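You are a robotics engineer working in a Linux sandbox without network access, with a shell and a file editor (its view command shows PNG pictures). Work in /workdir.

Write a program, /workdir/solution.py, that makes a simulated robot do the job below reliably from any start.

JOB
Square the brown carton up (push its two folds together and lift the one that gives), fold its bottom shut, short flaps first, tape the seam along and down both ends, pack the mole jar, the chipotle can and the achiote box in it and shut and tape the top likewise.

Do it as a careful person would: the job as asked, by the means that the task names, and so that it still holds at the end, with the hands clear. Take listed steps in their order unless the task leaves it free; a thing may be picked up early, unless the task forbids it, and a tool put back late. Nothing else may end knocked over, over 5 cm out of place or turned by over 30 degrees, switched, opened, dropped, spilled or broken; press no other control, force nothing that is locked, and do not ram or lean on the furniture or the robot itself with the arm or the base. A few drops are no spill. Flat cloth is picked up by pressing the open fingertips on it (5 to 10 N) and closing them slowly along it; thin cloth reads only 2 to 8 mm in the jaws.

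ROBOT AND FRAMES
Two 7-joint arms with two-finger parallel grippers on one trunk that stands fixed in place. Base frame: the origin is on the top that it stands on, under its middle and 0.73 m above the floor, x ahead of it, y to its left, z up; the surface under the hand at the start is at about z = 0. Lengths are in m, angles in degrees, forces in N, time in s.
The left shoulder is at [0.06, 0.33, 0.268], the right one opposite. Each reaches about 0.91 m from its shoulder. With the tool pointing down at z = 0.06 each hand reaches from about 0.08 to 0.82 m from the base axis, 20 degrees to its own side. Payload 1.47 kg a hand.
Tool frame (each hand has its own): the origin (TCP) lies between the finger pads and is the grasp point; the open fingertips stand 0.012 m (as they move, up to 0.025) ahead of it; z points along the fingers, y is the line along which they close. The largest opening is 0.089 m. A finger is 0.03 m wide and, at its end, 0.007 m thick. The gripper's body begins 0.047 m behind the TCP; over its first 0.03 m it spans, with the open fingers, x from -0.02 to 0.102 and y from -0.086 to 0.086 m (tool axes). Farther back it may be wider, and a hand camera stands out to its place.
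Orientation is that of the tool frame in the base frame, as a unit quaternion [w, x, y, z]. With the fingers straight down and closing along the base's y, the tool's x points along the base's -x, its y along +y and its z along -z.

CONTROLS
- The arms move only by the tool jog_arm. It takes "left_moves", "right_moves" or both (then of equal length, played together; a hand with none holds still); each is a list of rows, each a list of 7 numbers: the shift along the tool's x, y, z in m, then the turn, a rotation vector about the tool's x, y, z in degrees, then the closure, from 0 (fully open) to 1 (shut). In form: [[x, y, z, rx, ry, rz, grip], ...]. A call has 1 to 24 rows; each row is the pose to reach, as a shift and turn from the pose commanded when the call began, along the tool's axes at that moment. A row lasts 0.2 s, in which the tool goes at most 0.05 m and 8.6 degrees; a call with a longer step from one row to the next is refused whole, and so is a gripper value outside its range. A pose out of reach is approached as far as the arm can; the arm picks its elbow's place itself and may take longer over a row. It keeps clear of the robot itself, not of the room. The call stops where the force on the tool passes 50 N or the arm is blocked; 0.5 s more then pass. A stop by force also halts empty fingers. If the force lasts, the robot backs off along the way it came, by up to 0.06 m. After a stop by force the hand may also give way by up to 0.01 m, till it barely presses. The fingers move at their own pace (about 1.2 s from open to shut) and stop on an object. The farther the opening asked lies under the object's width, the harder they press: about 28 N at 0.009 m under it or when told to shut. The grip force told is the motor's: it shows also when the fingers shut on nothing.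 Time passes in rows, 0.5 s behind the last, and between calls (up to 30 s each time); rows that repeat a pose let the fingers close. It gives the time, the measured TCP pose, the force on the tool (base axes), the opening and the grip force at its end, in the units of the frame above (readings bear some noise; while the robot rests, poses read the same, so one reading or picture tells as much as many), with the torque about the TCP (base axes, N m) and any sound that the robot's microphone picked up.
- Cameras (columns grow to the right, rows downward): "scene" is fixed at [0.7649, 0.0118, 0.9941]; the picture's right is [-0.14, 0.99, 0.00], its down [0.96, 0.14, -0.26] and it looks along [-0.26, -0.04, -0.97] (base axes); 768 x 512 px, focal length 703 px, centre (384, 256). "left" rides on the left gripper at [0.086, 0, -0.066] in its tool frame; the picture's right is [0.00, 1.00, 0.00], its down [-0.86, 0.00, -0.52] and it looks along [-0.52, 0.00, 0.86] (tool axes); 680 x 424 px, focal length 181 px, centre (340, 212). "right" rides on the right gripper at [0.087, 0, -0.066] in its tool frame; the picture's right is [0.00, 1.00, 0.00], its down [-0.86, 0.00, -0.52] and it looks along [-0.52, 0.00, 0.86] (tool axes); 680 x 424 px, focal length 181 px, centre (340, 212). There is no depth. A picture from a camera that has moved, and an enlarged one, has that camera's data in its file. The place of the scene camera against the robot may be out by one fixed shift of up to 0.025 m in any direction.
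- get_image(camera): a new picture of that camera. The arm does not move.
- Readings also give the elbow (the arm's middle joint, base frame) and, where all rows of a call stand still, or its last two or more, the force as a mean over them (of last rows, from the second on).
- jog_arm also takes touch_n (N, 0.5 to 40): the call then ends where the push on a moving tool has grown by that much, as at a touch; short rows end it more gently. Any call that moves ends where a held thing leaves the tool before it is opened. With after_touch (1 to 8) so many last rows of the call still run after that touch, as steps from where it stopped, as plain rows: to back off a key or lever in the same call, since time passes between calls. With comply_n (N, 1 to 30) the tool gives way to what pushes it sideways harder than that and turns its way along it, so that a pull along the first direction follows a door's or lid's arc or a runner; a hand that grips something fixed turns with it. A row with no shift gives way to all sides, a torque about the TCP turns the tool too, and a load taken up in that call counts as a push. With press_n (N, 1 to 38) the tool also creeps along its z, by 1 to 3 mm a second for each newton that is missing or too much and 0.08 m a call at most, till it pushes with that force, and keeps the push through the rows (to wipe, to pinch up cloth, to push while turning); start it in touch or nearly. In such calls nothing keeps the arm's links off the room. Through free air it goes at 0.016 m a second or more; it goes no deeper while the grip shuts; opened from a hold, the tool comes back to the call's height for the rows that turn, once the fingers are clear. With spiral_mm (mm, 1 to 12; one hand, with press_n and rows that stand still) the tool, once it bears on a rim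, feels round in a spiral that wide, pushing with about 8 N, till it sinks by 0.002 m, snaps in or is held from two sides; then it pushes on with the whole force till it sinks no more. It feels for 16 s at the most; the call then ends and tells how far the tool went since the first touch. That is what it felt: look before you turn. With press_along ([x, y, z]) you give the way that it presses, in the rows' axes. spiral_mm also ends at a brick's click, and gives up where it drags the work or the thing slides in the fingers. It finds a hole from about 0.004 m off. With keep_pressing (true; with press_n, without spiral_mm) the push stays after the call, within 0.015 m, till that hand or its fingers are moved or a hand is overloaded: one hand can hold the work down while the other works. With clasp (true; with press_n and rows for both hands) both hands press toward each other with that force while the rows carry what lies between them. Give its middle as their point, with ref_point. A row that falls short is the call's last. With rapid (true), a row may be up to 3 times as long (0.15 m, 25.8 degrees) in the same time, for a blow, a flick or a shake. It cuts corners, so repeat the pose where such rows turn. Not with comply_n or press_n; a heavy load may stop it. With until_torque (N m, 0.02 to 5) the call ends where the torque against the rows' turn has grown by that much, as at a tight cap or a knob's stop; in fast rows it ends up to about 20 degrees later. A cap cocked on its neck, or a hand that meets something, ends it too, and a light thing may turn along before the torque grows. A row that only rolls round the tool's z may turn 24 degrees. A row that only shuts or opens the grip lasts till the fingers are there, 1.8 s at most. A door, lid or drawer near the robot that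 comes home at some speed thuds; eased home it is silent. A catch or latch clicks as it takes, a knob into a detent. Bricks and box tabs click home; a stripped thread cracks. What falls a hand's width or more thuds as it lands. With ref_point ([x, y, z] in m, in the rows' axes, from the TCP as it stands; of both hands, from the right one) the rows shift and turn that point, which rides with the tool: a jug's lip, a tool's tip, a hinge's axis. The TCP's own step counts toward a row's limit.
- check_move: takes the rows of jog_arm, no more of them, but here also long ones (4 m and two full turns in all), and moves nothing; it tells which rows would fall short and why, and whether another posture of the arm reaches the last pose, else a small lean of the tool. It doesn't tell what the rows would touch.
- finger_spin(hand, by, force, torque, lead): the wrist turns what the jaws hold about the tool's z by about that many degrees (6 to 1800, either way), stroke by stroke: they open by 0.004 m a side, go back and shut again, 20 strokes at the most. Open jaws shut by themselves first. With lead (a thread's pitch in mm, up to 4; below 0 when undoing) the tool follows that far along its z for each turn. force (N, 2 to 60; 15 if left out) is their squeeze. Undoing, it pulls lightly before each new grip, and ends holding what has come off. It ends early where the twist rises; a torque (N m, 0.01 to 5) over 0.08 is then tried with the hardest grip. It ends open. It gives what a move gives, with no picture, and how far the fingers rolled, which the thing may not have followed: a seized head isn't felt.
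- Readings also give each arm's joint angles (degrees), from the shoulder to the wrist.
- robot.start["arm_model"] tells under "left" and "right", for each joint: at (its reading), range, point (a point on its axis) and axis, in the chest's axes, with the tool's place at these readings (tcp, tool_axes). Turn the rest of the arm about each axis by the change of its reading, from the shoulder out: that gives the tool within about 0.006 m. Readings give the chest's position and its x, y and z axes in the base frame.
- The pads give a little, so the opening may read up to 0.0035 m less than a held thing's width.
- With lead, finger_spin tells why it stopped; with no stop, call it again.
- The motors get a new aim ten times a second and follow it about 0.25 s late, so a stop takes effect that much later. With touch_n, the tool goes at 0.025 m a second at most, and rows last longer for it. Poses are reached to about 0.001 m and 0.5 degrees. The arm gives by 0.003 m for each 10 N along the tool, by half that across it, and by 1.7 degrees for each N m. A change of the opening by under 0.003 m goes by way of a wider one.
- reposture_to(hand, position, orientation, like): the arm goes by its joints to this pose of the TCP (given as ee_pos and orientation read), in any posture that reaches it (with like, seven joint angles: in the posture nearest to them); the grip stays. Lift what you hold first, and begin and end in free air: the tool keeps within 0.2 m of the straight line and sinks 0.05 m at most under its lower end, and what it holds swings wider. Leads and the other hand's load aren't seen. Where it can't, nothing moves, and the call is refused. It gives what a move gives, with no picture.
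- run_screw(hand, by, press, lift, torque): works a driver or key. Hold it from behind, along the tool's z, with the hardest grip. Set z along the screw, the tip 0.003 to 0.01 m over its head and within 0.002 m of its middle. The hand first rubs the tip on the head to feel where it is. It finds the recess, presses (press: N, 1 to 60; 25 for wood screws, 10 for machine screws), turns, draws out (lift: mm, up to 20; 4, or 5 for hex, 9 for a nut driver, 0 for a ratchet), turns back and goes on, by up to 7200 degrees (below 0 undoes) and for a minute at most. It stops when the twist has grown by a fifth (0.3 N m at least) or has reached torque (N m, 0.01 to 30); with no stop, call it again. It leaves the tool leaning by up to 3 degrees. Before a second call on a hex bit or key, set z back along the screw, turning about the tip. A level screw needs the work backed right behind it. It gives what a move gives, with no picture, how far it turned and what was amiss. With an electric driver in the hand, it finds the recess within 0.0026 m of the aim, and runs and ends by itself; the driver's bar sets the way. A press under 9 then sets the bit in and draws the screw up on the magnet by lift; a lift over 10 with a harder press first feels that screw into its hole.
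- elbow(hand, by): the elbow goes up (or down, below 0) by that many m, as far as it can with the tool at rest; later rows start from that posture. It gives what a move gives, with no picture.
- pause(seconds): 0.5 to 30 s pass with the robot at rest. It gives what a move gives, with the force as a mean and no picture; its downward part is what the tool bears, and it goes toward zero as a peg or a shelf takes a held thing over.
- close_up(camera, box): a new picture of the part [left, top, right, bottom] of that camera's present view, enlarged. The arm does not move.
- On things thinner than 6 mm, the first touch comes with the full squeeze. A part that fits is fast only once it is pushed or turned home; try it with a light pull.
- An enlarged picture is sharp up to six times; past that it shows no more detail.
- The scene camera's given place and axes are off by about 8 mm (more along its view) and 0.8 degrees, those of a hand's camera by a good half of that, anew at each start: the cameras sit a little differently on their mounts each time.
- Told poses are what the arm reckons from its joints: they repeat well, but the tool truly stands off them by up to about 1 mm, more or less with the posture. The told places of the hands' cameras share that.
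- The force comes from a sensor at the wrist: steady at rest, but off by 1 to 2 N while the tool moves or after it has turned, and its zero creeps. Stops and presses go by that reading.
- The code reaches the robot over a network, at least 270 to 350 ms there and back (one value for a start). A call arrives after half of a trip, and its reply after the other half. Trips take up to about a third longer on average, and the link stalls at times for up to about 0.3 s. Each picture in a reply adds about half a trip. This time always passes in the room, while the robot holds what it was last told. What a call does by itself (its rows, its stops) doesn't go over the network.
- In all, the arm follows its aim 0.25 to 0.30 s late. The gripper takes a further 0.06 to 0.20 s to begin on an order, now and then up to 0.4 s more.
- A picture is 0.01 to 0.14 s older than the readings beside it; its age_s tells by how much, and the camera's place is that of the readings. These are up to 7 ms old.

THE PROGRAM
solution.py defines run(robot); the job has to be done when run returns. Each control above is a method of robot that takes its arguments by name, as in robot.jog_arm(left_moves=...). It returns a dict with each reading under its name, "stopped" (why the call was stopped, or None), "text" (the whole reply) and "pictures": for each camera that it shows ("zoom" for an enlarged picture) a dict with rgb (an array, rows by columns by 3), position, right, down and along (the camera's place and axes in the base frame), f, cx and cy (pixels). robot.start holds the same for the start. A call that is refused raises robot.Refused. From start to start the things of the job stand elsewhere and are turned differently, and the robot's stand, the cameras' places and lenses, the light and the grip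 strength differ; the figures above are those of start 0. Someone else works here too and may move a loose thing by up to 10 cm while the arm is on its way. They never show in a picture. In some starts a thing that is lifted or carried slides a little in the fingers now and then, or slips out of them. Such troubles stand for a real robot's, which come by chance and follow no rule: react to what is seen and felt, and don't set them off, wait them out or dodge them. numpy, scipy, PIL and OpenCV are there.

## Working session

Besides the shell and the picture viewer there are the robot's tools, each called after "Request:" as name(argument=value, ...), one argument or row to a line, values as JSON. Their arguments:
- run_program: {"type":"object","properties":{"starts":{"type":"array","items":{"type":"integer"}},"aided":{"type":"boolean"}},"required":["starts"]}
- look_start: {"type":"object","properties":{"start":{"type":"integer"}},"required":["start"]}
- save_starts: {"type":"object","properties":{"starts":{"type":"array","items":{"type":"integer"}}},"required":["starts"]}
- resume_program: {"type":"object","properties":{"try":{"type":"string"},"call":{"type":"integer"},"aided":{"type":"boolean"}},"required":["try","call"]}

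Start 0 reads:
time: 0.0
left_ee_pos: [0.4474, 0.1183, 0.2864]
left_orientation: [0.0, 0.0, 1.0, 0.001]
left_wrist_force: [0.0, 0.0, 0.0]
left_torque: [0.0, 0.0, 0.0]
left_gripper_width: 0.0888
left_gripper_force: 0.0
left_joint angles: [40.3, -7.2, -10.9, 115.0, -1.5, 72.1, -150.1]
left_elbow: [0.0769, 0.3279, 0.5649]
right_ee_pos: [0.4525, -0.2598, 0.2794]
right_orientation: [-0.002, 0.002, 1.0, 0.001]
right_wrist_force: [0.0, 0.0, 0.0]
right_torque: [0.0, 0.0, 0.0]
right_gripper_width: 0.0888
right_gripper_force: 0.0
right_joint angles: [88.3, -40.1, -60.4, 121.9, -34.2, 82.4, -139.7]
right_elbow: [0.101, -0.4999, 0.509]
chest position: [0.0001, 0.0001, 0.268]
chest axes: [[1.0, 0.0004, 0.0], [-0.0004, 1.0, 0.0], [0.0, 0.0, 1.0]]
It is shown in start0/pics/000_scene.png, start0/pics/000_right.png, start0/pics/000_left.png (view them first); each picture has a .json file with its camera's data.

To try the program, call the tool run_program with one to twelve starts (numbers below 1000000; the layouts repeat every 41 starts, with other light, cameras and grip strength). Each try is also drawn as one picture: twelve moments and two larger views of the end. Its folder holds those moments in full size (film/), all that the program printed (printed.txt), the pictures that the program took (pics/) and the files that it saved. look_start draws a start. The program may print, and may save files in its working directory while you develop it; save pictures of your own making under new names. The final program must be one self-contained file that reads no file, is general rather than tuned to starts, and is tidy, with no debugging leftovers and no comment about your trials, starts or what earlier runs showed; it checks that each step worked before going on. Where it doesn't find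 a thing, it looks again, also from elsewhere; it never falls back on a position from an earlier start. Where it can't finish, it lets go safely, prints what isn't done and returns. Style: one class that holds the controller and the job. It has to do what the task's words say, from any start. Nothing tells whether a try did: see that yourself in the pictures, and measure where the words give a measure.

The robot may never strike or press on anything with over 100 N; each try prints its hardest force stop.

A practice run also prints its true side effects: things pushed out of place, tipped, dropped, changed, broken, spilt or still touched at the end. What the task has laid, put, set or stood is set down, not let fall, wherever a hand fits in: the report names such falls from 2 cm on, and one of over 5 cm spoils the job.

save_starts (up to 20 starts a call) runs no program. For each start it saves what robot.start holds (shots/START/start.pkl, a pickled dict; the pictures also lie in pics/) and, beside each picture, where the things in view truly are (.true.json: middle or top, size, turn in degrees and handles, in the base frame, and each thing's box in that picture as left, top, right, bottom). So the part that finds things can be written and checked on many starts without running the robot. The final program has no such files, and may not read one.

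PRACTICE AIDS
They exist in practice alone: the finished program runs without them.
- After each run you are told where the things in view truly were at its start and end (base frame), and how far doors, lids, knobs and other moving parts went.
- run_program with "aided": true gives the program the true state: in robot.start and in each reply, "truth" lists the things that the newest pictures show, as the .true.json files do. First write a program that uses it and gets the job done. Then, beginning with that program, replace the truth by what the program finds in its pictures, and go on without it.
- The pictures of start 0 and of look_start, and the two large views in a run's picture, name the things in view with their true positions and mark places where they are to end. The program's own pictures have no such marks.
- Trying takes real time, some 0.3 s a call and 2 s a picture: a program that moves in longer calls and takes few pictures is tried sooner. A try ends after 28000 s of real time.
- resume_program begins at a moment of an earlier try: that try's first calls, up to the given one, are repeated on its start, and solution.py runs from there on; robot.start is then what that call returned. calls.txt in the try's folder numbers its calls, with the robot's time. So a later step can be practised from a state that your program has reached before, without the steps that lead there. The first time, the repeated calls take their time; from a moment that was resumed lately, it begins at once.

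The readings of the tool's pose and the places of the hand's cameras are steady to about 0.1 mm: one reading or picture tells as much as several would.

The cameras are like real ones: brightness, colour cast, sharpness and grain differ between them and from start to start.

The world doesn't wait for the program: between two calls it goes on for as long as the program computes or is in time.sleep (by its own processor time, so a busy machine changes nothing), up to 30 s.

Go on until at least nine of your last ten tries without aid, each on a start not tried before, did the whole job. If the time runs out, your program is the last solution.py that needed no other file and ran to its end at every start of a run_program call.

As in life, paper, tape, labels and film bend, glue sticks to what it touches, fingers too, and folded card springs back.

```bash
cd /workdir; ls -laR . | head -50; cat start0/pics/*.json; nproc; free -g; python3 -V
```

```text
.:
total 16
drwxr-xr-x  4 agent agent 4096 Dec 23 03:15 .
drwxr-xr-x 22 root  root  4096 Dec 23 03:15 ..
drwxr-xr-x  2 agent agent 4096 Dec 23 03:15 pics
drwxr-xr-x  3 agent agent 4096 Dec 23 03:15 start0

./pics:
total 8
drwxr-xr-x 2 agent agent 4096 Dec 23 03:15 .
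drwxr-xr-x 4 agent agent 4096 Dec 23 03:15 ..

./start0:
total 12
drwxr-xr-x 3 agent agent 4096 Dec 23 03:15 .
drwxr-xr-x 4 agent agent 4096 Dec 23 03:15 ..
drwxr-xr-x 2 agent agent 4096 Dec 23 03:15 pics

./start0/pics:
total 1380
drwxr-xr-x 2 agent agent   4096 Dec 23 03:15 .
drwxr-xr-x 3 agent agent   4096 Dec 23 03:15 ..
-rw-r--r-- 1 agent agent    195 Jan  1  1970 000_left.json
-rw-r--r-- 1 agent agent 437290 Jan  1  1970 000_left.png
-rw-r--r-- 1 agent agent    195 Jan  1  1970 000_right.json
-rw-r--r-- 1 agent agent 431477 Jan  1  1970 000_right.png
-rw-r--r-- 1 agent agent    198 Jan  1  1970 000_scene.json
-rw-r--r-- 1 agent agent 516383 Jan  1  1970 000_scene.png
{"position": [0.3604, 0.1179, 0.3523], "right": [-0.0016, 1.0, 0.0015], "down": [0.8562, 0.0005, 0.5166], "along": [0.5166, 0.0021, -0.8562], "f": 180.9, "cx": 340.0, "cy": 212.0, "age_s": 0.025}{"position": [0.3666, -0.2588, 0.347], "right": [0.0024, 1.0, 0.0028], "down": [0.8575, -0.0035, 0.5146], "along": [0.5146, 0.0011, -0.8575], "f": 180.9, "cx": 340.0, "cy": 212.0, "age_s": 0.025}{"position": [0.7649, 0.0118, 0.9941], "right": [-0.1435, 0.9897, 0.0], "down": [0.9555, 0.1385, -0.2604], "along": [-0.2577, -0.0374, -0.9655], "f": 703.4, "cx": 384.0, "cy": 256.0, "age_s": 0.032}2
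               total        used        free      shared  buff/cache   available
Mem:               3           0           3           0           0           3
Swap:              0           0           0
Python 3.13.15
```

View /workdir/start0/pics/000_scene.png

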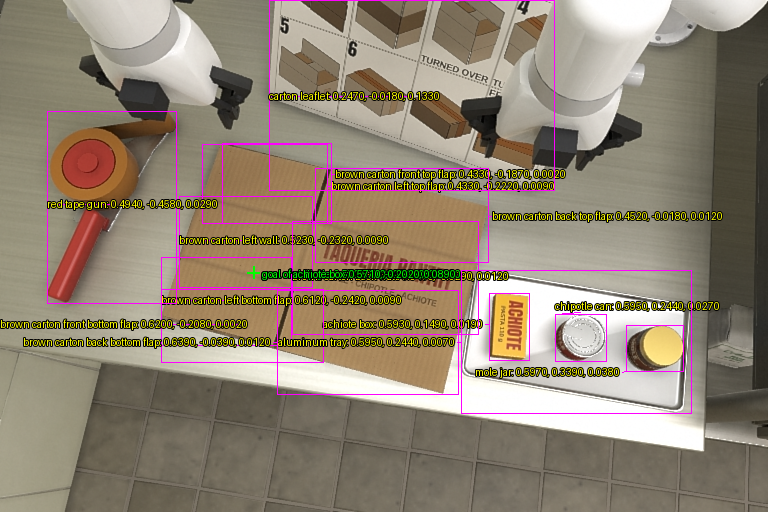

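View /workdir/start0/pics/000_right.png

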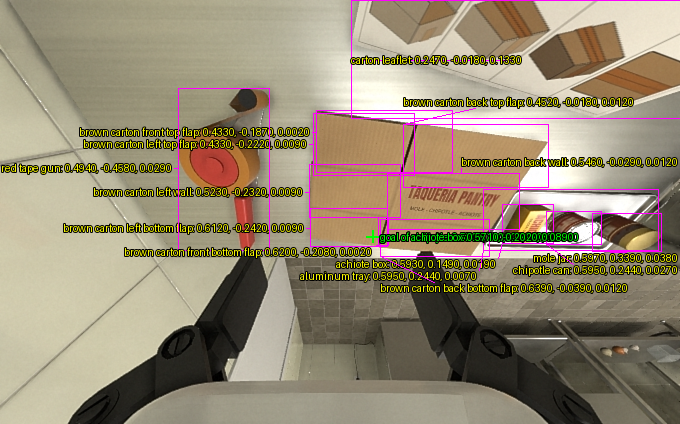

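View /workdir/start0/pics/000_left.png

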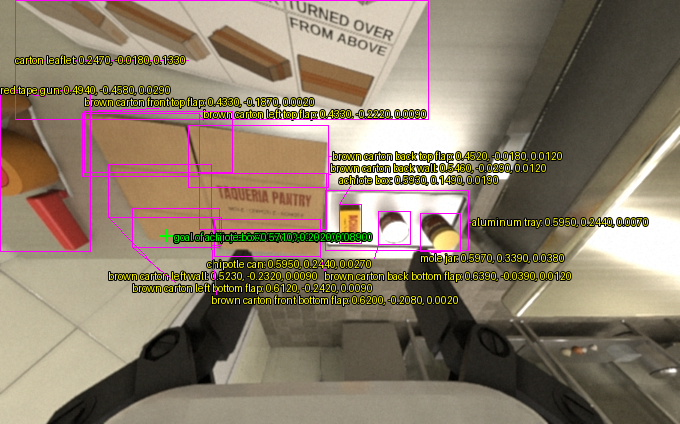

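Request:
save_starts(
  starts=[0,1,2,3,4,5,6,7,8,9,10,11,12,13,14,15,16,17,18,19],
)

```text
shots/0: start.pkl, pics/000_scene.true.json, pics/000_right.true.json, pics/000_left.true.json
shots/1: start.pkl, pics/000_scene.true.json, pics/000_right.true.json, pics/000_left.true.json
shots/2: start.pkl, pics/000_scene.true.json, pics/000_right.true.json, pics/000_left.true.json
shots/3: start.pkl, pics/000_scene.true.json, pics/000_right.true.json, pics/000_left.true.json
shots/4: start.pkl, pics/000_scene.true.json, pics/000_right.true.json, pics/000_left.true.json
shots/5: start.pkl, pics/000_scene.true.json, pics/000_right.true.json, pics/000_left.true.json
shots/6: start.pkl, pics/000_scene.true.json, pics/000_right.true.json, pics/000_left.true.json
shots/7: start.pkl, pics/000_scene.true.json, pics/000_right.true.json, pics/000_left.true.json
shots/8: start.pkl, pics/000_scene.true.json, pics/000_right.true.json, pics/000_left.true.json
shots/9: start.pkl, pics/000_scene.true.json, pics/000_right.true.json, pics/000_left.true.json
shots/10: start.pkl, pics/000_scene.true.json, pics/000_right.true.json, pics/000_left.true.json
shots/11: start.pkl, pics/000_scene.true.json, pics/000_right.true.json, pics/000_left.true.json
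shots/12: start.pkl, pics/000_scene.true.json, pics/000_right.true.json, pics/000_left.true.json
shots/13: start.pkl, pics/000_scene.true.json, pics/000_right.true.json, pics/000_left.true.json
shots/14: start.pkl, pics/000_scene.true.json, pics/000_right.true.json, pics/000_left.true.json
shots/15: start.pkl, pics/000_scene.true.json, pics/000_right.true.json, pics/000_left.true.json
shots/16: start.pkl, pics/000_scene.true.json, pics/000_right.true.json, pics/000_left.true.json
shots/17: start.pkl, pics/000_scene.true.json, pics/000_right.true.json, pics/000_left.true.json
shots/18: start.pkl, pics/000_scene.true.json, pics/000_right.true.json, pics/000_left.true.json
shots/19: start.pkl, pics/000_scene.true.json, pics/000_right.true.json, pics/000_left.true.json
```

```bash
cd /workdir; ls shots shots/0 shots/0/*; cat shots/0/pics/*scene.true.json
```

```text
shots/0/start.pkl

shots:
0
1
10
11
12
13
14
15
16
17
18
19
2
3
4
5
6
7
8
9

shots/0:
pics
start.pkl

shots/0/pics:
000_left.json
000_left.png
000_left.true.json
000_right.json
000_right.png
000_right.true.json
000_scene.json
000_scene.png
000_scene.true.json
{"time_s": 0.0, "things": [{"name": "mole jar", "centre": [0.597, 0.339, 0.038], "size": [0.054, 0.054, 0.068], "yaw": 9.0, "tilt": 0, "foot_top_z": [0.004, 0.072], "box": [626, 325, 683, 371]}, {"name": "brown carton inside", "top": [0.571, -0.202, 0.089], "size": [0.228, 0.158], "yaw": 84.0}, {"name": "chipotle can", "centre": [0.595, 0.244, 0.027], "size": [0.056, 0.056, 0.046], "yaw": -9.0, "tilt": 0, "foot_top_z": [0.004, 0.05], "box": [555, 314, 606, 361]}, {"name": "achiote box", "centre": [0.593, 0.149, 0.019], "size": [0.085, 0.045, 0.03], "yaw": 3.0, "tilt": 0, "foot_top_z": [0.004, 0.034], "box": [489, 293, 529, 360]}, {"name": "brown carton left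 top flap", "centre": [0.433, -0.222, 0.009], "handles": [[0.399, -0.218, 0.009]], "moves": "turns", "axis": [-0.11, -0.99, -0.03], "pivot": [0.476, -0.227, 0.009], "now": 0.0, "shut_open": [90.0, 0.0], "box": [202, 144, 327, 223]}, {"name": "brown carton left wall", "centre": [0.523, -0.232, 0.009], "moves": "turns", "axis": [0.99, -0.11, 0.0], "pivot": [0.532, -0.148, 0.01], "now": 2.0, "shut_open": [90.0, 0.0], "box": [179, 196, 312, 287]}, {"name": "brown carton front top flap", "centre": [0.433, -0.187, 0.002], "handles": [[0.399, -0.183, 0.002]], "moves": "turns", "axis": [0.11, 0.99, 0.0], "pivot": [0.476, -0.192, 0.002], "now": 0.0, "shut_open": [90.0, 0.0], "box": [222, 143, 331, 223]}, {"name": "brown carton back top flap", "centre": [0.452, -0.018, 0.012], "handles": [[0.418, -0.014, 0.012]], "moves": "turns", "axis": [-0.11, -0.99, 0.0], "pivot": [0.495, -0.023, 0.012], "now": 0.0, "shut_open": [90.0, 0.0], "box": [315, 168, 488, 262]}, {"name": "carton leaflet", "centre": [0.247, -0.018, 0.133], "size": [0.42, 0.193, 0.265], "yaw": 78.0, "tilt": 0, "foot_top_z": [0.0, 0.265], "box": [269, 0, 554, 190]}, {"name": "brown carton left bottom flap", "centre": [0.612, -0.242, 0.009], "handles": [[0.65, -0.219, 0.01]], "moves": "turns", "axis": [0.11, 0.99, 0.03], "pivot": [0.569, -0.238, 0.009], "now": 0.0, "shut_open": [90.0, 0.0], "box": [161, 257, 291, 345]}, {"name": "red tape gun", "centre": [0.494, -0.458, 0.029], "size": [0.307, 0.125, 0.058], "yaw": 170.0, "tilt": 0, "foot_top_z": [0.0, 0.058], "handles": [[0.589, -0.457, 0.029]], "box": [47, 111, 176, 303]}, {"name": "brown carton back wall", "centre": [0.546, -0.029, 0.012], "moves": "turns", "axis": [0.99, -0.11, 0.0], "pivot": [0.559, 0.091, 0.01], "now": 178.0, "shut_open": [90.0, 0.0], "box": [292, 221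, 478, 334]}, {"name": "brown carton front bottom flap", "centre": [0.62, -0.208, 0.002], "handles": [[0.65, -0.251, 0.002]], "moves": "turns", "axis": [-0.11, -0.99, 0.0], "pivot": [0.577, -0.203, 0.002], "now": 0.0, "shut_open": [90.0, 0.0], "box": [161, 289, 323, 362]}, {"name": "aluminum tray", "centre": [0.595, 0.244, 0.007], "size": [0.15, 0.3, 0.014], "yaw": -1.0, "tilt": 0, "foot_top_z": [0.0, 0.014], "box": [461, 270, 691, 413]}, {"name": "brown carton back bottom flap", "centre": [0.639, -0.039, 0.012], "handles": [[0.678, -0.004, 0.012]], "moves": "turns", "axis": [0.11, 0.99, 0.0], "pivot": [0.596, -0.034, 0.012], "now": 0.0, "shut_open": [90.0, 0.0], "box": [277, 290, 458, 394]}]}
```

Request:
save_starts(
  starts=[20,21,22,23,24,25,26,27,28,29,30,31,32,33,34,35,36,37,38,39],
)

```text
shots/20: start.pkl, pics/000_scene.true.json, pics/000_right.true.json, pics/000_left.true.json
shots/21: start.pkl, pics/000_scene.true.json, pics/000_right.true.json, pics/000_left.true.json
shots/22: start.pkl, pics/000_scene.true.json, pics/000_right.true.json, pics/000_left.true.json
shots/23: start.pkl, pics/000_scene.true.json, pics/000_right.true.json, pics/000_left.true.json
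shots/24: start.pkl, pics/000_scene.true.json, pics/000_right.true.json, pics/000_left.true.json
shots/25: start.pkl, pics/000_scene.true.json, pics/000_right.true.json, pics/000_left.true.json
shots/26: start.pkl, pics/000_scene.true.json, pics/000_right.true.json, pics/000_left.true.json
shots/27: start.pkl, pics/000_scene.true.json, pics/000_right.true.json, pics/000_left.true.json
shots/28: start.pkl, pics/000_scene.true.json, pics/000_right.true.json, pics/000_left.true.json
shots/29: start.pkl, pics/000_scene.true.json, pics/000_right.true.json, pics/000_left.true.json
shots/30: start.pkl, pics/000_scene.true.json, pics/000_right.true.json, pics/000_left.true.json
shots/31: start.pkl, pics/000_scene.true.json, pics/000_right.true.json, pics/000_left.true.json
shots/32: start.pkl, pics/000_scene.true.json, pics/000_right.true.json, pics/000_left.true.json
shots/33: start.pkl, pics/000_scene.true.json, pics/000_right.true.json, pics/000_left.true.json
shots/34: start.pkl, pics/000_scene.true.json, pics/000_right.true.json, pics/000_left.true.json
shots/35: start.pkl, pics/000_scene.true.json, pics/000_right.true.json, pics/000_left.true.json
shots/36: start.pkl, pics/000_scene.true.json, pics/000_right.true.json, pics/000_left.true.json
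shots/37: start.pkl, pics/000_scene.true.json, pics/000_right.true.json, pics/000_left.true.json
shots/38: start.pkl, pics/000_scene.true.json, pics/000_right.true.json, pics/000_left.true.json
shots/39: start.pkl, pics/000_scene.true.json, pics/000_right.true.json, pics/000_left.true.json
```

```bash
cd /workdir; python3 -c "
import pickle,numpy as np
d=pickle.load(open('shots/0/start.pkl','rb'))
for k,v in d.items():
    if k=='pictures':
        for c,p in v.items(): print(c,{a:(b if a!='rgb' else b.shape) for a,b in p.items()})
    else: print(k,repr(v))
"
python3 -c "
from PIL import Image
W=Image.new('RGB',(4*512,4*341))
for i in range(16):
    W.paste(Image.open(f'/workdir/shots/{i}/pics/000_scene.png').resize((512,341)),((i%4)*512,(i//4)*341))
W.save('/tmp/m.png')
"; pip list 2>/dev/null
```

```text
stopped None
text 'time: 0.0\nleft_ee_pos: [0.4474, 0.1183, 0.2864]\nleft_orientation: [0.0, 0.0, 1.0, 0.001]\nleft_wrist_force: [0.0, 0.0, 0.0]\nleft_torque: [0.0, 0.0, 0.0]\nleft_gripper_width: 0.0888\nleft_gripper_force: 0.0\nleft_joint angles: [40.3, -7.2, -10.9, 115.0, -1.5, 72.1, -150.1]\nleft_elbow: [0.0769, 0.3279, 0.5649]\nright_ee_pos: [0.4525, -0.2598, 0.2794]\nright_orientation: [-0.002, 0.002, 1.0, 0.001]\nright_wrist_force: [0.0, 0.0, 0.0]\nright_torque: [0.0, 0.0, 0.0]\nright_gripper_width: 0.0888\nright_gripper_force: 0.0\nright_joint angles: [88.3, -40.1, -60.4, 121.9, -34.2, 82.4, -139.7]\nright_elbow: [0.101, -0.4999, 0.509]\nchest position: [0.0001, 0.0001, 0.268]\nchest axes: [[1.0, 0.0004, 0.0], [-0.0004, 1.0, 0.0], [0.0, 0.0, 1.0]]'
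time 0.0
left_ee_pos [0.4474, 0.1183, 0.2864]
left_orientation [0.0, 0.0, 1.0, 0.001]
left_wrist_force [0.0, 0.0, 0.0]
left_torque [0.0, 0.0, 0.0]
left_gripper_width 0.0888
left_gripper_force 0.0
left_joint angles [40.3, -7.2, -10.9, 115.0, -1.5, 72.1, -150.1]
left_elbow [0.0769, 0.3279, 0.5649]
right_ee_pos [0.4525, -0.2598, 0.2794]
right_orientation [-0.002, 0.002, 1.0, 0.001]
right_wrist_force [0.0, 0.0, 0.0]
right_torque [0.0, 0.0, 0.0]
right_gripper_width 0.0888
right_gripper_force 0.0
right_joint angles [88.3, -40.1, -60.4, 121.9, -34.2, 82.4, -139.7]
right_elbow [0.101, -0.4999, 0.509]
chest position [0.0001, 0.0001, 0.268]
chest axes [[1.0, 0.0004, 0.0], [-0.0004, 1.0, 0.0], [0.0, 0.0, 1.0]]
scene {'position': array([0.7649, 0.0118, 0.9941]), 'right': array([-0.1435,  0.9897,  0.    ]), 'down': array([ 0.9555,  0.1385, -0.2604]), 'along': array([-0.2577, -0.0374, -0.9655]), 'f': 703.4, 'cx': 384.0, 'cy': 256.0, 'age_s': 0.032, 'rgb': (512, 768, 3)}
right {'position': array([ 0.3666, -0.2588,  0.347 ]), 'right': array([0.0024, 1.    , 0.0028]), 'down': array([ 0.8575, -0.0035,  0.5146]), 'along': array([ 0.5146,  0.0011, -0.8575]), 'f': 180.9, 'cx': 340.0, 'cy': 212.0, 'age_s': 0.025, 'rgb': (424, 680, 3)}
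left {'position': array([0.3604, 0.1179, 0.3523]), 'right': array([-0.0016,  1.    ,  0.0015]), 'down': array([8.562e-01, 5.000e-04, 5.166e-01]), 'along': array([ 0.5166,  0.0021, -0.8562]), 'f': 180.9, 'cx': 340.0, 'cy': 212.0, 'age_s': 0.025, 'rgb': (424, 680, 3)}
arm_model {'left': {'at': [40.27, -7.16, -10.93, 115.0, -1.47, 72.11, -150.1], 'range': [[-175.0, 175.0], [-116.0, 118.0], [-175.0, 175.0], [-3.0, 181.0], [-175.0, 175.0], [-95.0, 178.0], [-175.0, 175.0]], 'point': [[0.06, 0.33, 0.0], [0.06, 0.33, 0.0], [0.0321, 0.3536, 0.2908], [0.0776, 0.3281, 0.2972], [0.3818, 0.1557, 0.2653], [0.3818, 0.1557, 0.2653], [0.4477, 0.118, 0.1682]], 'axis': [[0.0, 0.0, -1.0], [0.6464, 0.763, 0.0], [0.0951, -0.0806, -0.9922], [0.4911, 0.8708, -0.0236], [-0.825, 0.4736, 0.3083], [0.4981, 0.8671, 0.0008], [0.0007, -0.0013, 1.0]], 'slides': [False, False, False, False, False, False, False], 'tcp': [0.4476, 0.1182, 0.0184], 'tool_axes': [[-1.0, -0.0004, 0.0007], [-0.0004, 1.0, 0.0013], [-0.0007, 0.0013, -1.0]]}, 'right': {'at': [88.29, -40.13, -60.41, 121.9, -34.23, 82.35, -139.68], 'range': [[-175.0, 175.0], [-116.0, 118.0], [-175.0, 175.0], [-3.0, 181.0], [-175.0, 175.0], [-95.0, 178.0], [-175.0, 175.0]], 'point': [[0.06, -0.33, 0.0], [0.06, -0.33, 0.0], [0.0544, -0.5188, 0.2241], [0.1006, -0.5003, 0.2408], [0.3949, -0.3095, 0.2583], [0.3949, -0.3095, 0.2583], [0.4527, -0.2603, 0.1612]], 'axis': [[0.0, 0.0, 1.0], [-0.9996, 0.0299, 0.0], [-0.0193, -0.6442, 0.7646], [-0.4738, 0.6793, 0.5604], [0.7576, 0.6388, -0.1339], [-0.6442, 0.7648, 0.0037], [-0.003, 0.0023, -1.0]], 'slides': [False, False, False, False, False, False, False], 'tcp': [0.4523, -0.26, 0.0114], 'tool_axes': [[-1.0, 0.0037, 0.003], [0.0037, 1.0, 0.0023], [-0.003, 0.0023, -1.0]]}}
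```

View /tmp/m.png

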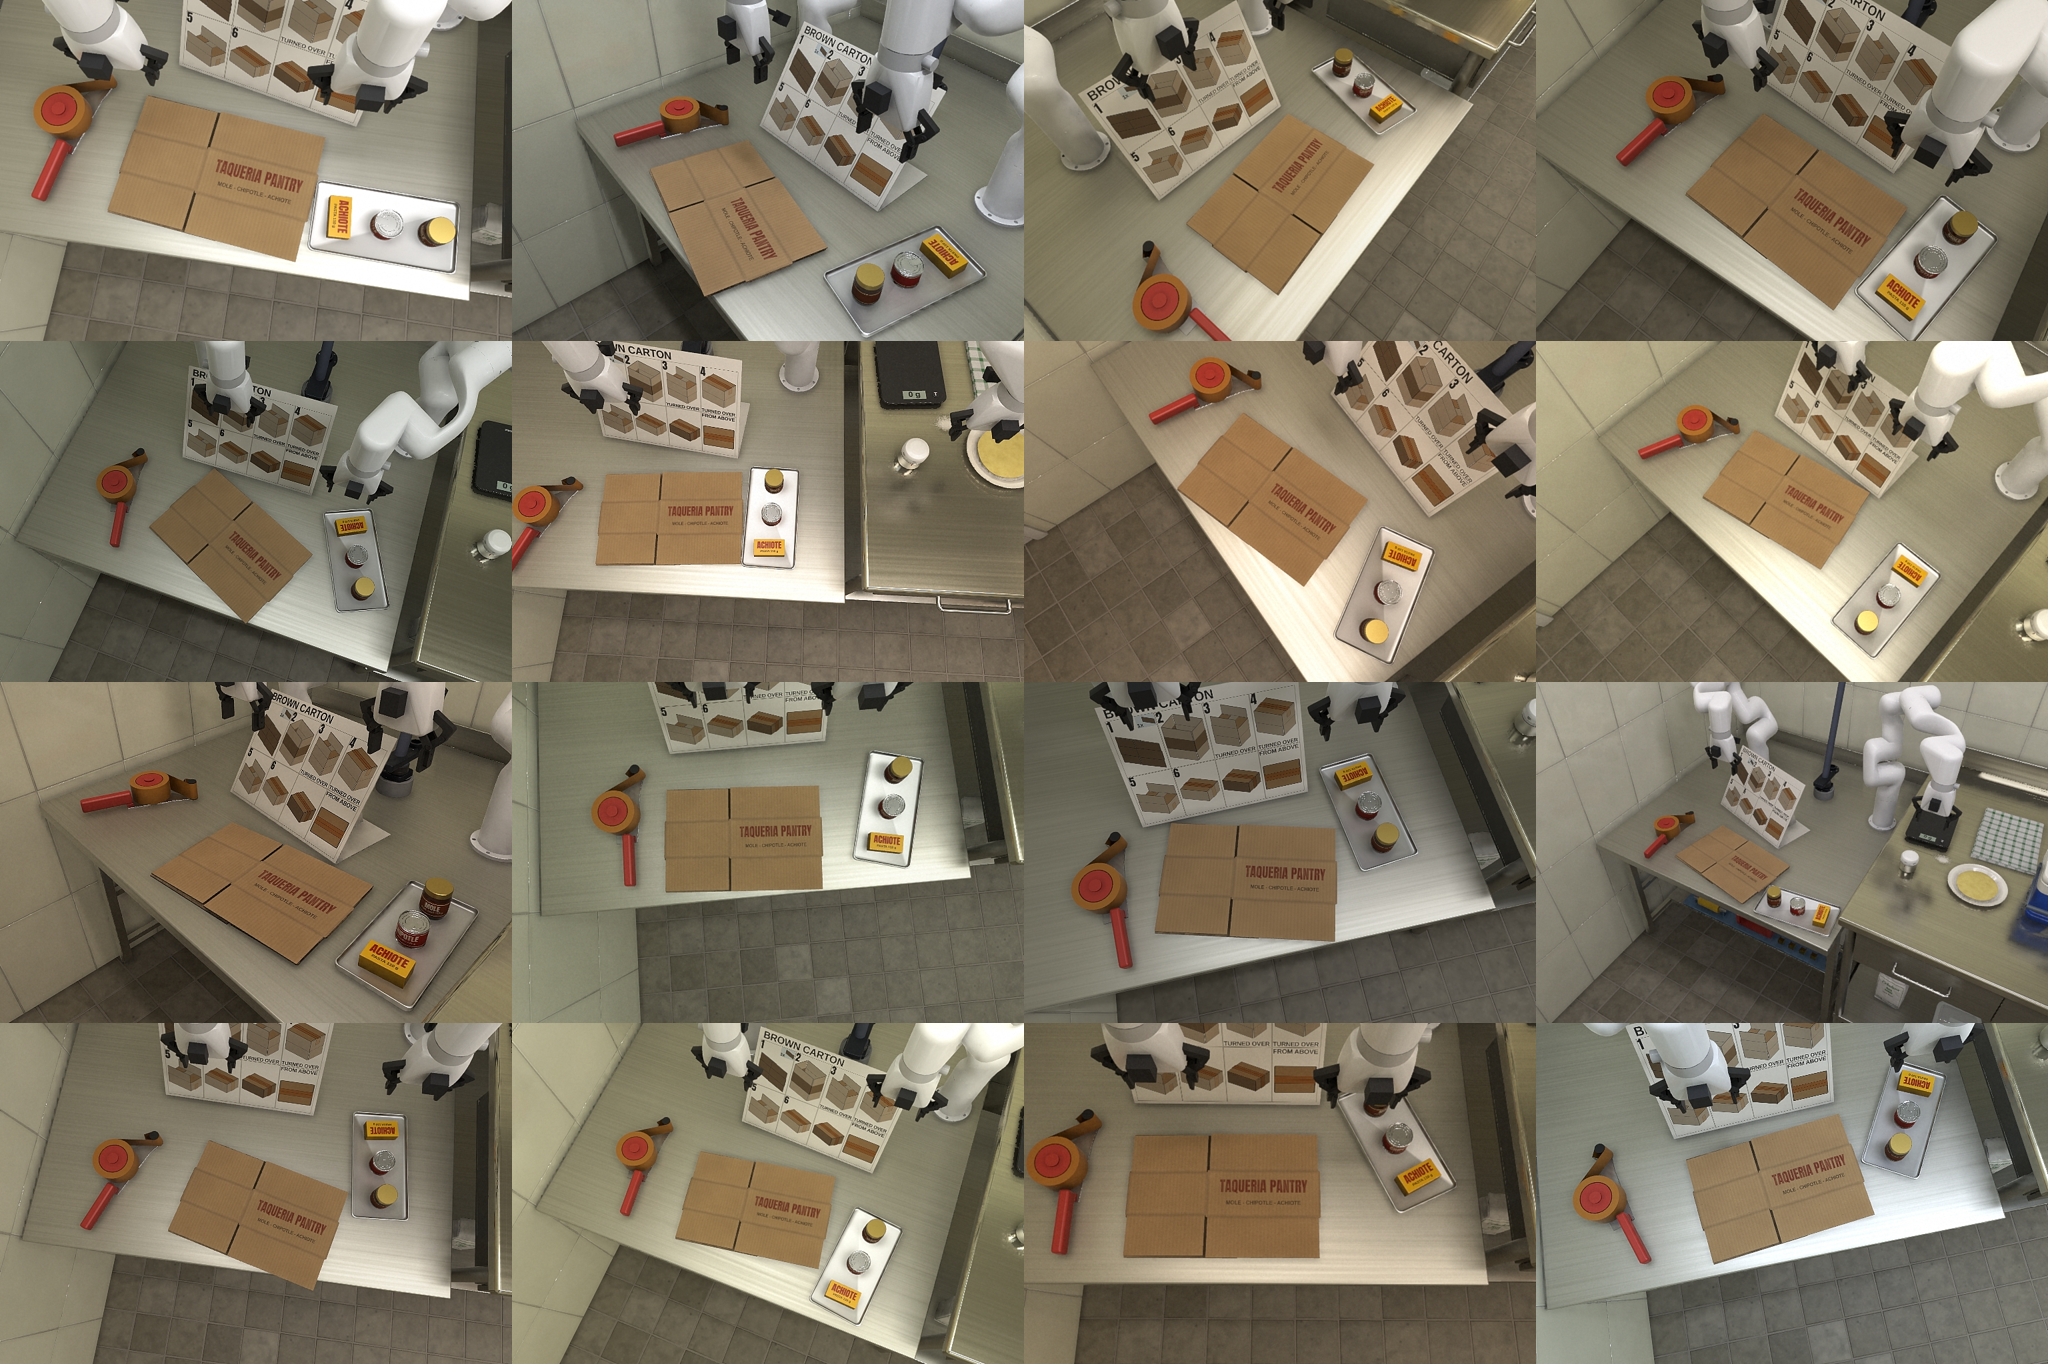

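Request:
save_starts(
  starts=[40],
)

```text
shots/40: start.pkl, pics/000_scene.true.json, pics/000_right.true.json, pics/000_left.true.json
```

```bash
cd /workdir; cat > tab.py <<'E'
import json,pickle,numpy as np,glob
for s in range(41):
    T={}
    for f in glob.glob(f'shots/{s}/pics/*.true.json'):
        for t in json.load(open(f))['things']: T[t['name']]=t
    d=pickle.load(open(f'shots/{s}/start.pkl','rb'))
    def g(n,k='centre'):
        t=T.get(n); 
        return '%5.2f %5.2f %4d'%(t[k][0],t[k][1],t.get('yaw',0)) if t else '       -        '
    bw=T['brown carton back wall'];ax=bw['axis']
    c=np.array(bw['pivot'])[:2]-0.2*np.array([-ax[1],ax[0]])
    print('%2d'%s,'C %5.2f %5.2f %4d'%(c[0],c[1],np.degrees(np.arctan2(ax[1],ax[0]))),T['brown carton inside']['size'],'G',g('red tape gun'),'T',g('aluminum tray'),'L',g('carton leaflet'),'h',np.round(d['left_ee_pos'],2),np.round(d['right_ee_pos'],2))
E
python3 tab.py; python3 -c "
import scipy,cv2,numpy;print(scipy.__version__,cv2.__version__,numpy.__version__)
import importlib
for m in ['mujoco','matplotlib','skimage','numba']:
    try: importlib.import_module(m);print(m,'ok')
    except Exception as e: print(m,'no')
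"; which gcc g++
```

```text
 0 C  0.54 -0.11   -6 [0.228, 0.158] G  0.49 -0.46  170 T  0.59  0.24   -1 L  0.25 -0.02   78 h [0.45 0.12 0.29] [ 0.45 -0.26  0.28]
 1 C  0.56 -0.05  -12 [0.228, 0.158] G  0.52 -0.40  171 T  0.39  0.32 -102 L  0.22 -0.05   93 h [0.41 0.22 0.3 ] [ 0.44 -0.14  0.28]
 2 C  0.54 -0.09    2 [0.228, 0.158] G        -         T  0.50  0.31   75 L  0.24 -0.09   85 h [0.37 0.14 0.31] [ 0.34 -0.18  0.34]
 3 C  0.50  0.01   -5 [0.228, 0.158] G  0.49 -0.38  176 T  0.47  0.31   79 L  0.20 -0.04   83 h [0.42 0.2  0.27] [ 0.43 -0.17  0.27]
 4 C  0.57 -0.09  -24 [0.228, 0.158] G        -         T  0.50  0.27  -66 L  0.25 -0.12   91 h [0.43 0.18 0.27] [ 0.36 -0.15  0.35]
1.16.1 4.12.0 2.3.5
mujoco ok
matplotlib no
skimage no
numba noTraceback (most recent call last):
  File "/workdir/tab.py", line 10, in <module>
    bw=T['brown carton back wall'];ax=bw['axis']
       ~^^^^^^^^^^^^^^^^^^^^^^^^^^
KeyError: 'brown carton back wall'
which: no gcc in (/usr/local/sbin:/usr/local/bin:/usr/sbin:/usr/bin:/sbin:/bin)
which: no g++ in (/usr/local/sbin:/usr/local/bin:/usr/sbin:/usr/bin:/sbin:/bin)
```

```bash
cd /workdir; cat > tab.py <<'E'
import json,pickle,numpy as np,glob
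for s in range(41):
    T={}
    for f in glob.glob(f'shots/{s}/pics/*.true.json'):
        for t in json.load(open(f))['things']: T[t['name']]=t
    d=pickle.load(open(f'shots/{s}/start.pkl','rb'))
    def g(n,k='centre'):
        t=T.get(n); 
        return '%5.2f %5.2f %4d'%(t[k][0],t[k][1],t.get('yaw',0)) if t else '       -        '
    bw=T.get('brown carton back wall');c=[0,0];ax=[1,0]
    if bw:
        ax=bw['axis'];c=np.array(bw['pivot'])[:2]-0.2*np.array([-ax[1],ax[0]])
    print('%2d'%s,'C %5.2f %5.2f %4d'%(c[0],c[1],np.degrees(np.arctan2(ax[1],ax[0]))),T.get('brown carton inside',{}).get('size'),'G',g('red tape gun'),'T',g('aluminum tray'),'L',g('carton leaflet'),len(T))
E
python3 tab.py; python3 -c "
import mujoco;print(mujoco.__version__)"
```

```text
 0 C  0.54 -0.11   -6 [0.228, 0.158] G  0.49 -0.46  170 T  0.59  0.24   -1 L  0.25 -0.02   78 15
 1 C  0.56 -0.05  -12 [0.228, 0.158] G  0.52 -0.40  171 T  0.39  0.32 -102 L  0.22 -0.05   93 16
 2 C  0.54 -0.09    2 [0.228, 0.158] G        -         T  0.50  0.31   75 L  0.24 -0.09   85 15
 3 C  0.50  0.01   -5 [0.228, 0.158] G  0.49 -0.38  176 T  0.47  0.31   79 L  0.20 -0.04   83 15
 4 C  0.57 -0.09  -24 [0.228, 0.158] G        -         T  0.50  0.27  -66 L  0.25 -0.12   91 16
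 5 C  0.00  0.00    0 [0.228, 0.158] G        -         T        -         L  0.24 -0.04   83 16
 6 C  0.62 -0.08   16 [0.228, 0.158] G  0.61 -0.43  174 T  0.55  0.27  -61 L  0.24 -0.02   89 16
 7 C  0.56 -0.13   10 [0.228, 0.158] G        -         T  0.59  0.27  -89 L  0.29 -0.14   90 12
 8 C  0.56  0.04    6 [0.228, 0.158] G        -         T  0.47  0.35   95 L  0.27 -0.09   84 16
 9 C  0.56 -0.15   -4 [0.228, 0.158] G        -         T  0.52  0.23   75 L  0.22 -0.12   90 11
10 C  0.53 -0.12  -15 [0.228, 0.158] G  0.53 -0.44 -175 T  0.42  0.20  -84 L  0.24 -0.14   92 15
11 C  0.00  0.00    0 [0.228, 0.158] G  0.64 -0.45 -174 T        -         L  0.30 -0.16   71 16
12 C  0.00  0.00    0 [0.228, 0.158] G  0.62 -0.48  159 T  0.49  0.22  -86 L  0.27 -0.18   89 16
13 C  0.59 -0.10    9 [0.228, 0.158] G  0.60 -0.47 -172 T        -         L  0.26 -0.03   87 14
14 C  0.53 -0.12    0 [0.228, 0.158] G  0.51 -0.47 -180 T  0.41  0.25  115 L  0.22 -0.12   90 15
15 C  0.53 -0.10    5 [0.228, 0.158] G  0.52 -0.51 -160 T  0.42  0.25 -120 L  0.26 -0.14   93 16
16 C  0.60 -0.03   -6 [0.228, 0.158] G        -         T        -         L  0.27  0.00   76 16
17 C  0.00  0.00    0 [0.228, 0.158] G  0.70  0.03 -130 T  0.23  0.54  -39 L  0.20  0.04  137 16
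18 C  0.54 -0.05   32 [0.228, 0.158] G        -         T        -         L  0.21  0.01   85 16
19 C  0.50 -0.15  -10 [0.228, 0.158] G  0.51 -0.49  177 T        -         L  0.20 -0.06   91 16
20 C  0.55  0.03   -4 [0.228, 0.158] G        -         T  0.44  0.32   98 L  0.21 -0.04   80 14
21 C  0.62 -0.06    3 [0.228, 0.158] G        -         T        -         L  0.27 -0.03   74 16
22 C  0.56 -0.13   -4 [0.228, 0.158] G  0.51 -0.47 -180 T  0.41  0.26  126 L  0.22 -0.12   90 16
23 C  0.00  0.00    0 [0.228, 0.158] G        -         T  0.55  0.31  -83 L  0.32 -0.14   76 12
24 C  0.59 -0.12   -5 [0.228, 0.158] G  0.54 -0.44  175 T  0.49  0.23 -110 L  0.24 -0.21   90 12
25 C  0.55 -0.08   31 [0.228, 0.158] G        -         T  0.41  0.33 -107 L  0.21 -0.04  100 16
26 C  0.61 -0.15    0 [0.228, 0.158] G  0.60 -0.48 -166 T        -         L  0.24 -0.01   70 14
27 C  0.53 -0.07    0 [0.228, 0.158] G  0.51 -0.41 -180 T  0.39  0.32 -114 L  0.22 -0.07   90 15
28 C  0.56 -0.08    1 [0.228, 0.158] G        -         T  0.45  0.29  -79 L  0.24 -0.10   86 16
29 C  0.65 -0.08   -2 [0.228, 0.158] G        -         T  0.60  0.31   57 L  0.28 -0.03   94 13
30 C  0.00  0.00    0 [0.228, 0.158] G        -         T        -         L  0.38 -0.13  100 12
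31 C  0.60 -0.07   16 [0.228, 0.158] G        -         T        -         L  0.28 -0.01   84 16
32 C  0.58 -0.02  -12 [0.228, 0.158] G        -         T  0.47  0.29  -86 L  0.27 -0.05   82 15
33 C  0.00  0.00    0 [0.228, 0.158] G  0.61 -0.47  171 T        -         L  0.26 -0.10   90 16
34 C  0.65 -0.09  -12 [0.228, 0.158] G        -         T  0.60  0.28   58 L  0.28 -0.01   86 15
35 C  0.54 -0.11    5 [0.228, 0.158] G  0.50 -0.51  153 T  0.51  0.26 -129 L  0.20 -0.03   98 16
36 C  0.60 -0.07  -12 [0.228, 0.158] G  0.59 -0.43 -175 T  0.51  0.33  -87 L  0.32  0.01   89 15
37 C  0.50 -0.04   17 [0.228, 0.158] G        -         T  0.49  0.32  103 L  0.21 -0.03   93 16
38 C  0.63 -0.12   -9 [0.228, 0.158] G  0.62 -0.49  166 T  0.45  0.26  131 L  0.40 -0.10  148 16
39 C  0.62 -0.07   28 [0.228, 0.158] G        -         T        -         L  0.26 -0.12   99 16
40 C  0.53 -0.07    0 [0.228, 0.158] G  0.51 -0.41 -180 T  0.54  0.35  -72 L  0.22 -0.07   90 15
3.10.0
```

```bash
cd /workdir; cat > tab.py <<'E'
import json,pickle,numpy as np,glob
def truth(s):
    T={}
    for f in glob.glob(f'/workdir/shots/{s}/pics/*.true.json'):
        for t in json.load(open(f))['things']:
            if t['name'] not in T or len(t)>len(T[t['name']]): T[t['name']]=t
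    return T
if __name__=='__main__':
  names={}
  for s in range(41):
    for n in truth(s): names.setdefault(n,[]).append(s)
  for n,v in names.items(): print(n,len(v))
  for s in (2,5,17): 
    print(s)
    for n,t in truth(s).items(): print('  ',{k:v for k,v in t.items() if k!='box'})
E
python3 tab.py
python3 -c "
from PIL import Image
W=Image.new('RGB',(5*400,5*267))
for i in range(25):
    W.paste(Image.open(f'/workdir/shots/{i+16}/pics/000_scene.png').resize((400,267)),((i%5)*400,(i//5)*267))
W.save('/tmp/m.png')
"
```

```text
mole jar 41
brown carton inside 41
chipotle can 41
achiote box 41
brown carton left top flap 40
brown carton left wall 38
brown carton front top flap 41
brown carton back top flap 41
carton leaflet 41
brown carton left bottom flap 26
red tape gun 21
brown carton back wall 34
brown carton front bottom flap 24
aluminum tray 29
brown carton back bottom flap 20
brown carton right top flap 12
brown carton right wall 5
brown carton 1
dial 24
kitchen timer 21
white plate 10
kitchen scale tare button 9
kitchen scale 9
left drawer 4
brown carton right bottom flap 2
2
   {'name': 'brown carton', 'centre': [0.541, -0.18, 0.002], 'size': [0.24, 0.101, 0.004], 'yaw': 93.0, 'tilt': 0, 'foot_top_z': [0.0, 0.004]}
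   {'name': 'mole jar', 'centre': [0.406, 0.332, 0.038], 'size': [0.054, 0.054, 0.068], 'yaw': 85.0, 'tilt': 0, 'foot_top_z': [0.004, 0.072]}
   {'name': 'brown carton inside', 'top': [0.585, -0.178, 0.089], 'size': [0.228, 0.158], 'yaw': 93.0}
   {'name': 'chipotle can', 'centre': [0.498, 0.308, 0.027], 'size': [0.056, 0.056, 0.046], 'yaw': 67.0, 'tilt': 0, 'foot_top_z': [0.004, 0.05]}
   {'name': 'achiote box', 'centre': [0.589, 0.283, 0.019], 'size': [0.085, 0.045, 0.03], 'yaw': 79.0, 'tilt': 0, 'foot_top_z': [0.004, 0.034]}
   {'name': 'carton leaflet', 'centre': [0.239, -0.087, 0.133], 'size': [0.42, 0.193, 0.265], 'yaw': 85.0, 'tilt': 0, 'foot_top_z': [0.0, 0.265]}
   {'name': 'brown carton back top flap', 'centre': [0.439, -0.015, 0.012], 'handles': [[0.404, -0.017, 0.012]], 'moves': 'turns', 'axis': [0.05, -1.0, 0.0], 'pivot': [0.482, -0.013, 0.012], 'now': 0.0, 'shut_open': [90.0, 0.0]}
   {'name': 'brown carton left top flap', 'centre': [0.453, -0.219, 0.009], 'handles': [[0.418, -0.221, 0.009]], 'moves': 'turns', 'axis': [0.05, -1.0, -0.03], 'pivot': [0.496, -0.217, 0.009], 'now': 0.0, 'shut_open': [90.0, 0.0]}
   {'name': 'brown carton front top flap', 'centre': [0.447, -0.185, 0.002], 'handles': [[0.412, -0.186, 0.002]], 'moves': 'turns', 'axis': [-0.05, 1.0, 0.0], 'pivot': [0.49, -0.182, 0.002], 'now': 0.0, 'shut_open': [90.0, 0.0]}
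   {'name': 'brown carton back wall', 'centre': [0.533, -0.01, 0.012], 'moves': 'turns', 'axis': [1.0, 0.05, 0.0], 'pivot': [0.527, 0.11, 0.01], 'now': 178.0, 'shut_open': [90.0, 0.0]}
   {'name': 'aluminum tray', 'centre': [0.498, 0.308, 0.007], 'size': [0.15, 0.3, 0.014], 'yaw': 75.0, 'tilt': 0, 'foot_top_z': [0.0, 0.014]}
   {'name': 'brown carton left wall', 'centre': [0.543, -0.215, 0.009], 'moves': 'turns', 'axis': [1.0, 0.05, 0.0], 'pivot': [0.538, -0.13, 0.01], 'now': 2.0, 'shut_open': [90.0, 0.0]}
   {'name': 'brown carton back bottom flap', 'centre': [0.626, -0.006, 0.012], 'handles': [[0.659, 0.035, 0.012]], 'moves': 'turns', 'axis': [-0.05, 1.0, 0.0], 'pivot': [0.583, -0.008, 0.012], 'now': 0.0, 'shut_open': [90.0, 0.0]}
   {'name': 'brown carton left bottom flap', 'centre': [0.632, -0.211, 0.009], 'handles': [[0.666, -0.182, 0.01]], 'moves': 'turns', 'axis': [-0.05, 1.0, 0.03], 'pivot': [0.589, -0.213, 0.009], 'now': 0.0, 'shut_open': [90.0, 0.0]}
   {'name': 'brown carton front bottom flap', 'centre': [0.635, -0.175, 0.002], 'handles': [[0.671, -0.213, 0.002]], 'moves': 'turns', 'axis': [0.05, -1.0, 0.0], 'pivot': [0.591, -0.177, 0.002], 'now': 0.0, 'shut_open': [90.0, 0.0]}
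5
   {'name': 'mole jar', 'centre': [0.44, 0.268, 0.038], 'size': [0.054, 0.054, 0.068], 'yaw': 99.0, 'tilt': 0, 'foot_top_z': [0.004, 0.072]}
   {'name': 'brown carton inside', 'top': [0.602, -0.104, 0.089], 'size': [0.228, 0.158], 'yaw': 93.0}
   {'name': 'chipotle can', 'centre': [0.535, 0.266, 0.027], 'size': [0.056, 0.056, 0.046], 'yaw': 81.0, 'tilt': 0, 'foot_top_z': [0.004, 0.05]}
   {'name': 'achiote box', 'centre': [0.63, 0.263, 0.019], 'size': [0.085, 0.045, 0.03], 'yaw': 93.0, 'tilt': 0, 'foot_top_z': [0.004, 0.034]}
   {'name': 'dial', 'centre': [0.41, 0.61, 0.218], 'moves': 'turns', 'axis': [0.0, 0.0, -1.0], 'pivot': [0.41, 0.61, 0.209], 'now': 0.0, 'shut_open': [0.0, 355.0]}
   {'name': 'kitchen timer', 'centre': [0.41, 0.61, 0.187], 'size': [0.062, 0.062, 0.034], 'yaw': 80.0, 'tilt': 0, 'foot_top_z': [0.17, 0.205]}
   {'name': 'white plate', 'centre': [0.385, 0.85, 0.18], 'size': [0.2, 0.2, 0.019], 'yaw': 90.0, 'tilt': 0, 'foot_top_z': [0.17, 0.189]}
   {'name': 'kitchen scale tare button', 'centre': [0.232, 0.681, 0.189], 'handles': [[0.232, 0.681, 0.191]], 'moves': 'slides', 'axis': [0.0, 0.0, -1.0], 'now': -0.0, 'shut_open': [0.0, 0.002]}
   {'name': 'carton leaflet', 'centre': [0.237, -0.04, 0.133], 'size': [0.42, 0.193, 0.265], 'yaw': 83.0, 'tilt': 0, 'foot_top_z': [0.0, 0.265]}
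   {'name': 'kitchen scale', 'centre': [0.15, 0.62, 0.179], 'size': [0.17, 0.22, 0.018], 'yaw': 94.0, 'tilt': 0, 'foot_top_z': [0.17, 0.188]}
   {'name': 'brown carton left top flap', 'centre': [0.47, -0.147, 0.009], 'handles': [[0.435, -0.149, 0.009]], 'moves': 'turns', 'axis': [0.06, -1.0, -0.03], 'pivot': [0.513, -0.145, 0.009], 'now': 0.0, 'shut_open': [90.0, 0.0]}
   {'name': 'brown carton front top flap', 'centre': [0.464, -0.112, 0.002], 'handles': [[0.429, -0.114, 0.002]], 'moves': 'turns', 'axis': [-0.06, 1.0, 0.0], 'pivot': [0.507, -0.11, 0.002], 'now': -0.0, 'shut_open': [90.0, 0.0]}
   {'name': 'brown carton back top flap', 'centre': [0.454, 0.057, 0.012], 'handles': [[0.419, 0.055, 0.012]], 'moves': 'turns', 'axis': [0.06, -1.0, 0.0], 'pivot': [0.497, 0.06, 0.012], 'now': 0.0, 'shut_open': [90.0, 0.0]}
   {'name': 'brown carton left wall', 'centre': [0.56, -0.142, 0.009], 'moves': 'turns', 'axis': [1.0, 0.06, 0.0], 'pivot': [0.555, -0.057, 0.01], 'now': 2.0, 'shut_open': [90.0, 0.0]}
   {'name': 'left drawer', 'centre': [0.58, 0.795, 0.024], 'handles': [[0.776, 0.797, 0.055]], 'moves': 'slides', 'axis': [1.0, 0.0, 0.0], 'now': 0.0, 'shut_open': [0.0, 0.38]}
   {'name': 'brown carton right top flap', 'centre': [0.456, 0.093, 0.005], 'handles': [[0.421, 0.091, 0.005]], 'moves': 'turns', 'axis': [-0.06, 1.0, 0.03], 'pivot': [0.499, 0.095, 0.005], 'now': -0.0, 'shut_open': [90.0, 0.0]}
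17
   {'name': 'mole jar', 'centre': [0.292, 0.611, 0.038], 'size': [0.054, 0.054, 0.068], 'yaw': -29.0, 'tilt': 0, 'foot_top_z': [0.004, 0.072]}
   {'name': 'brown carton inside', 'top': [0.543, 0.254, 0.089], 'size': [0.228, 0.158], 'yaw': 156.0}
   {'name': 'chipotle can', 'centre': [0.232, 0.537, 0.027], 'size': [0.056, 0.056, 0.046], 'yaw': -47.0, 'tilt': 0, 'foot_top_z': [0.004, 0.05]}
   {'name': 'achiote box', 'centre': [0.171, 0.464, 0.019], 'size': [0.085, 0.045, 0.03], 'yaw': -35.0, 'tilt': 0, 'foot_top_z': [0.004, 0.034]}
   {'name': 'dial', 'centre': [-0.141, 0.651, 0.218], 'moves': 'turns', 'axis': [0.0, 0.0, -1.0], 'pivot': [-0.141, 0.651, 0.209], 'now': 0.0, 'shut_open': [0.0, 355.0]}
   {'name': 'kitchen timer', 'centre': [-0.141, 0.651, 0.187], 'size': [0.062, 0.062, 0.034], 'yaw': 125.0, 'tilt': 0, 'foot_top_z': [0.17, 0.205]}
   {'name': 'brown carton left top flap', 'centre': [0.52, 0.117, 0.009], 'handles': [[0.506, 0.086, 0.009]], 'moves': 'turns', 'axis': [0.91, -0.41, -0.03], 'pivot': [0.538, 0.157, 0.009], 'now': 0.0, 'shut_open': [90.0, 0.0]}
   {'name': 'brown carton front top flap', 'centre': [0.487, 0.128, 0.002], 'handles': [[0.473, 0.096, 0.002]], 'moves': 'turns', 'axis': [-0.91, 0.41, 0.0], 'pivot': [0.504, 0.167, 0.002], 'now': 0.0, 'shut_open': [90.0, 0.0]}
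   {'name': 'carton leaflet', 'centre': [0.195, 0.039, 0.133], 'size': [0.42, 0.193, 0.265], 'yaw': 137.0, 'tilt': 0, 'foot_top_z': [0.0, 0.265]}
   {'name': 'red tape gun', 'centre': [0.701, 0.025, 0.029], 'size': [0.307, 0.125, 0.058], 'yaw': -130.0, 'tilt': 0, 'foot_top_z': [0.0, 0.058], 'handles': [[0.747, 0.108, 0.029]]}
   {'name': 'brown carton left wall', 'centre': [0.557, 0.199, 0.009], 'moves': 'turns', 'axis': [0.41, 0.91, 0.0], 'pivot': [0.48, 0.234, 0.01], 'now': 2.0, 'shut_open': [90.0, 0.0]}
   {'name': 'aluminum tray', 'centre': [0.232, 0.537, 0.007], 'size': [0.15, 0.3, 0.014], 'yaw': -39.0, 'tilt': 0, 'foot_top_z': [0.0, 0.014]}
   {'name': 'left drawer', 'centre': [-0.152, 0.902, 0.024], 'handles': [[-0.014, 1.041, 0.055]], 'moves': 'slides', 'axis': [0.71, 0.71, 0.0], 'now': 0.0, 'shut_open': [0.0, 0.38]}
   {'name': 'brown carton back top flap', 'centre': [0.332, 0.198, 0.012], 'handles': [[0.318, 0.166, 0.012]], 'moves': 'turns', 'axis': [0.91, -0.41, 0.0], 'pivot': [0.349, 0.237, 0.012], 'now': 0.0, 'shut_open': [90.0, 0.0]}
   {'name': 'white plate', 'centre': [-0.329, 0.803, 0.18], 'size': [0.2, 0.2, 0.019], 'yaw': 135.0, 'tilt': 0, 'foot_top_z': [0.17, 0.189]}
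   {'name': 'brown carton right top flap', 'centre': [0.301, 0.216, 0.005], 'handles': [[0.287, 0.184, 0.005]], 'moves': 'turns', 'axis': [-0.91, 0.41, 0.03], 'pivot': [0.319, 0.255, 0.005], 'now': -0.0, 'shut_open': [90.0, 0.0]}
```

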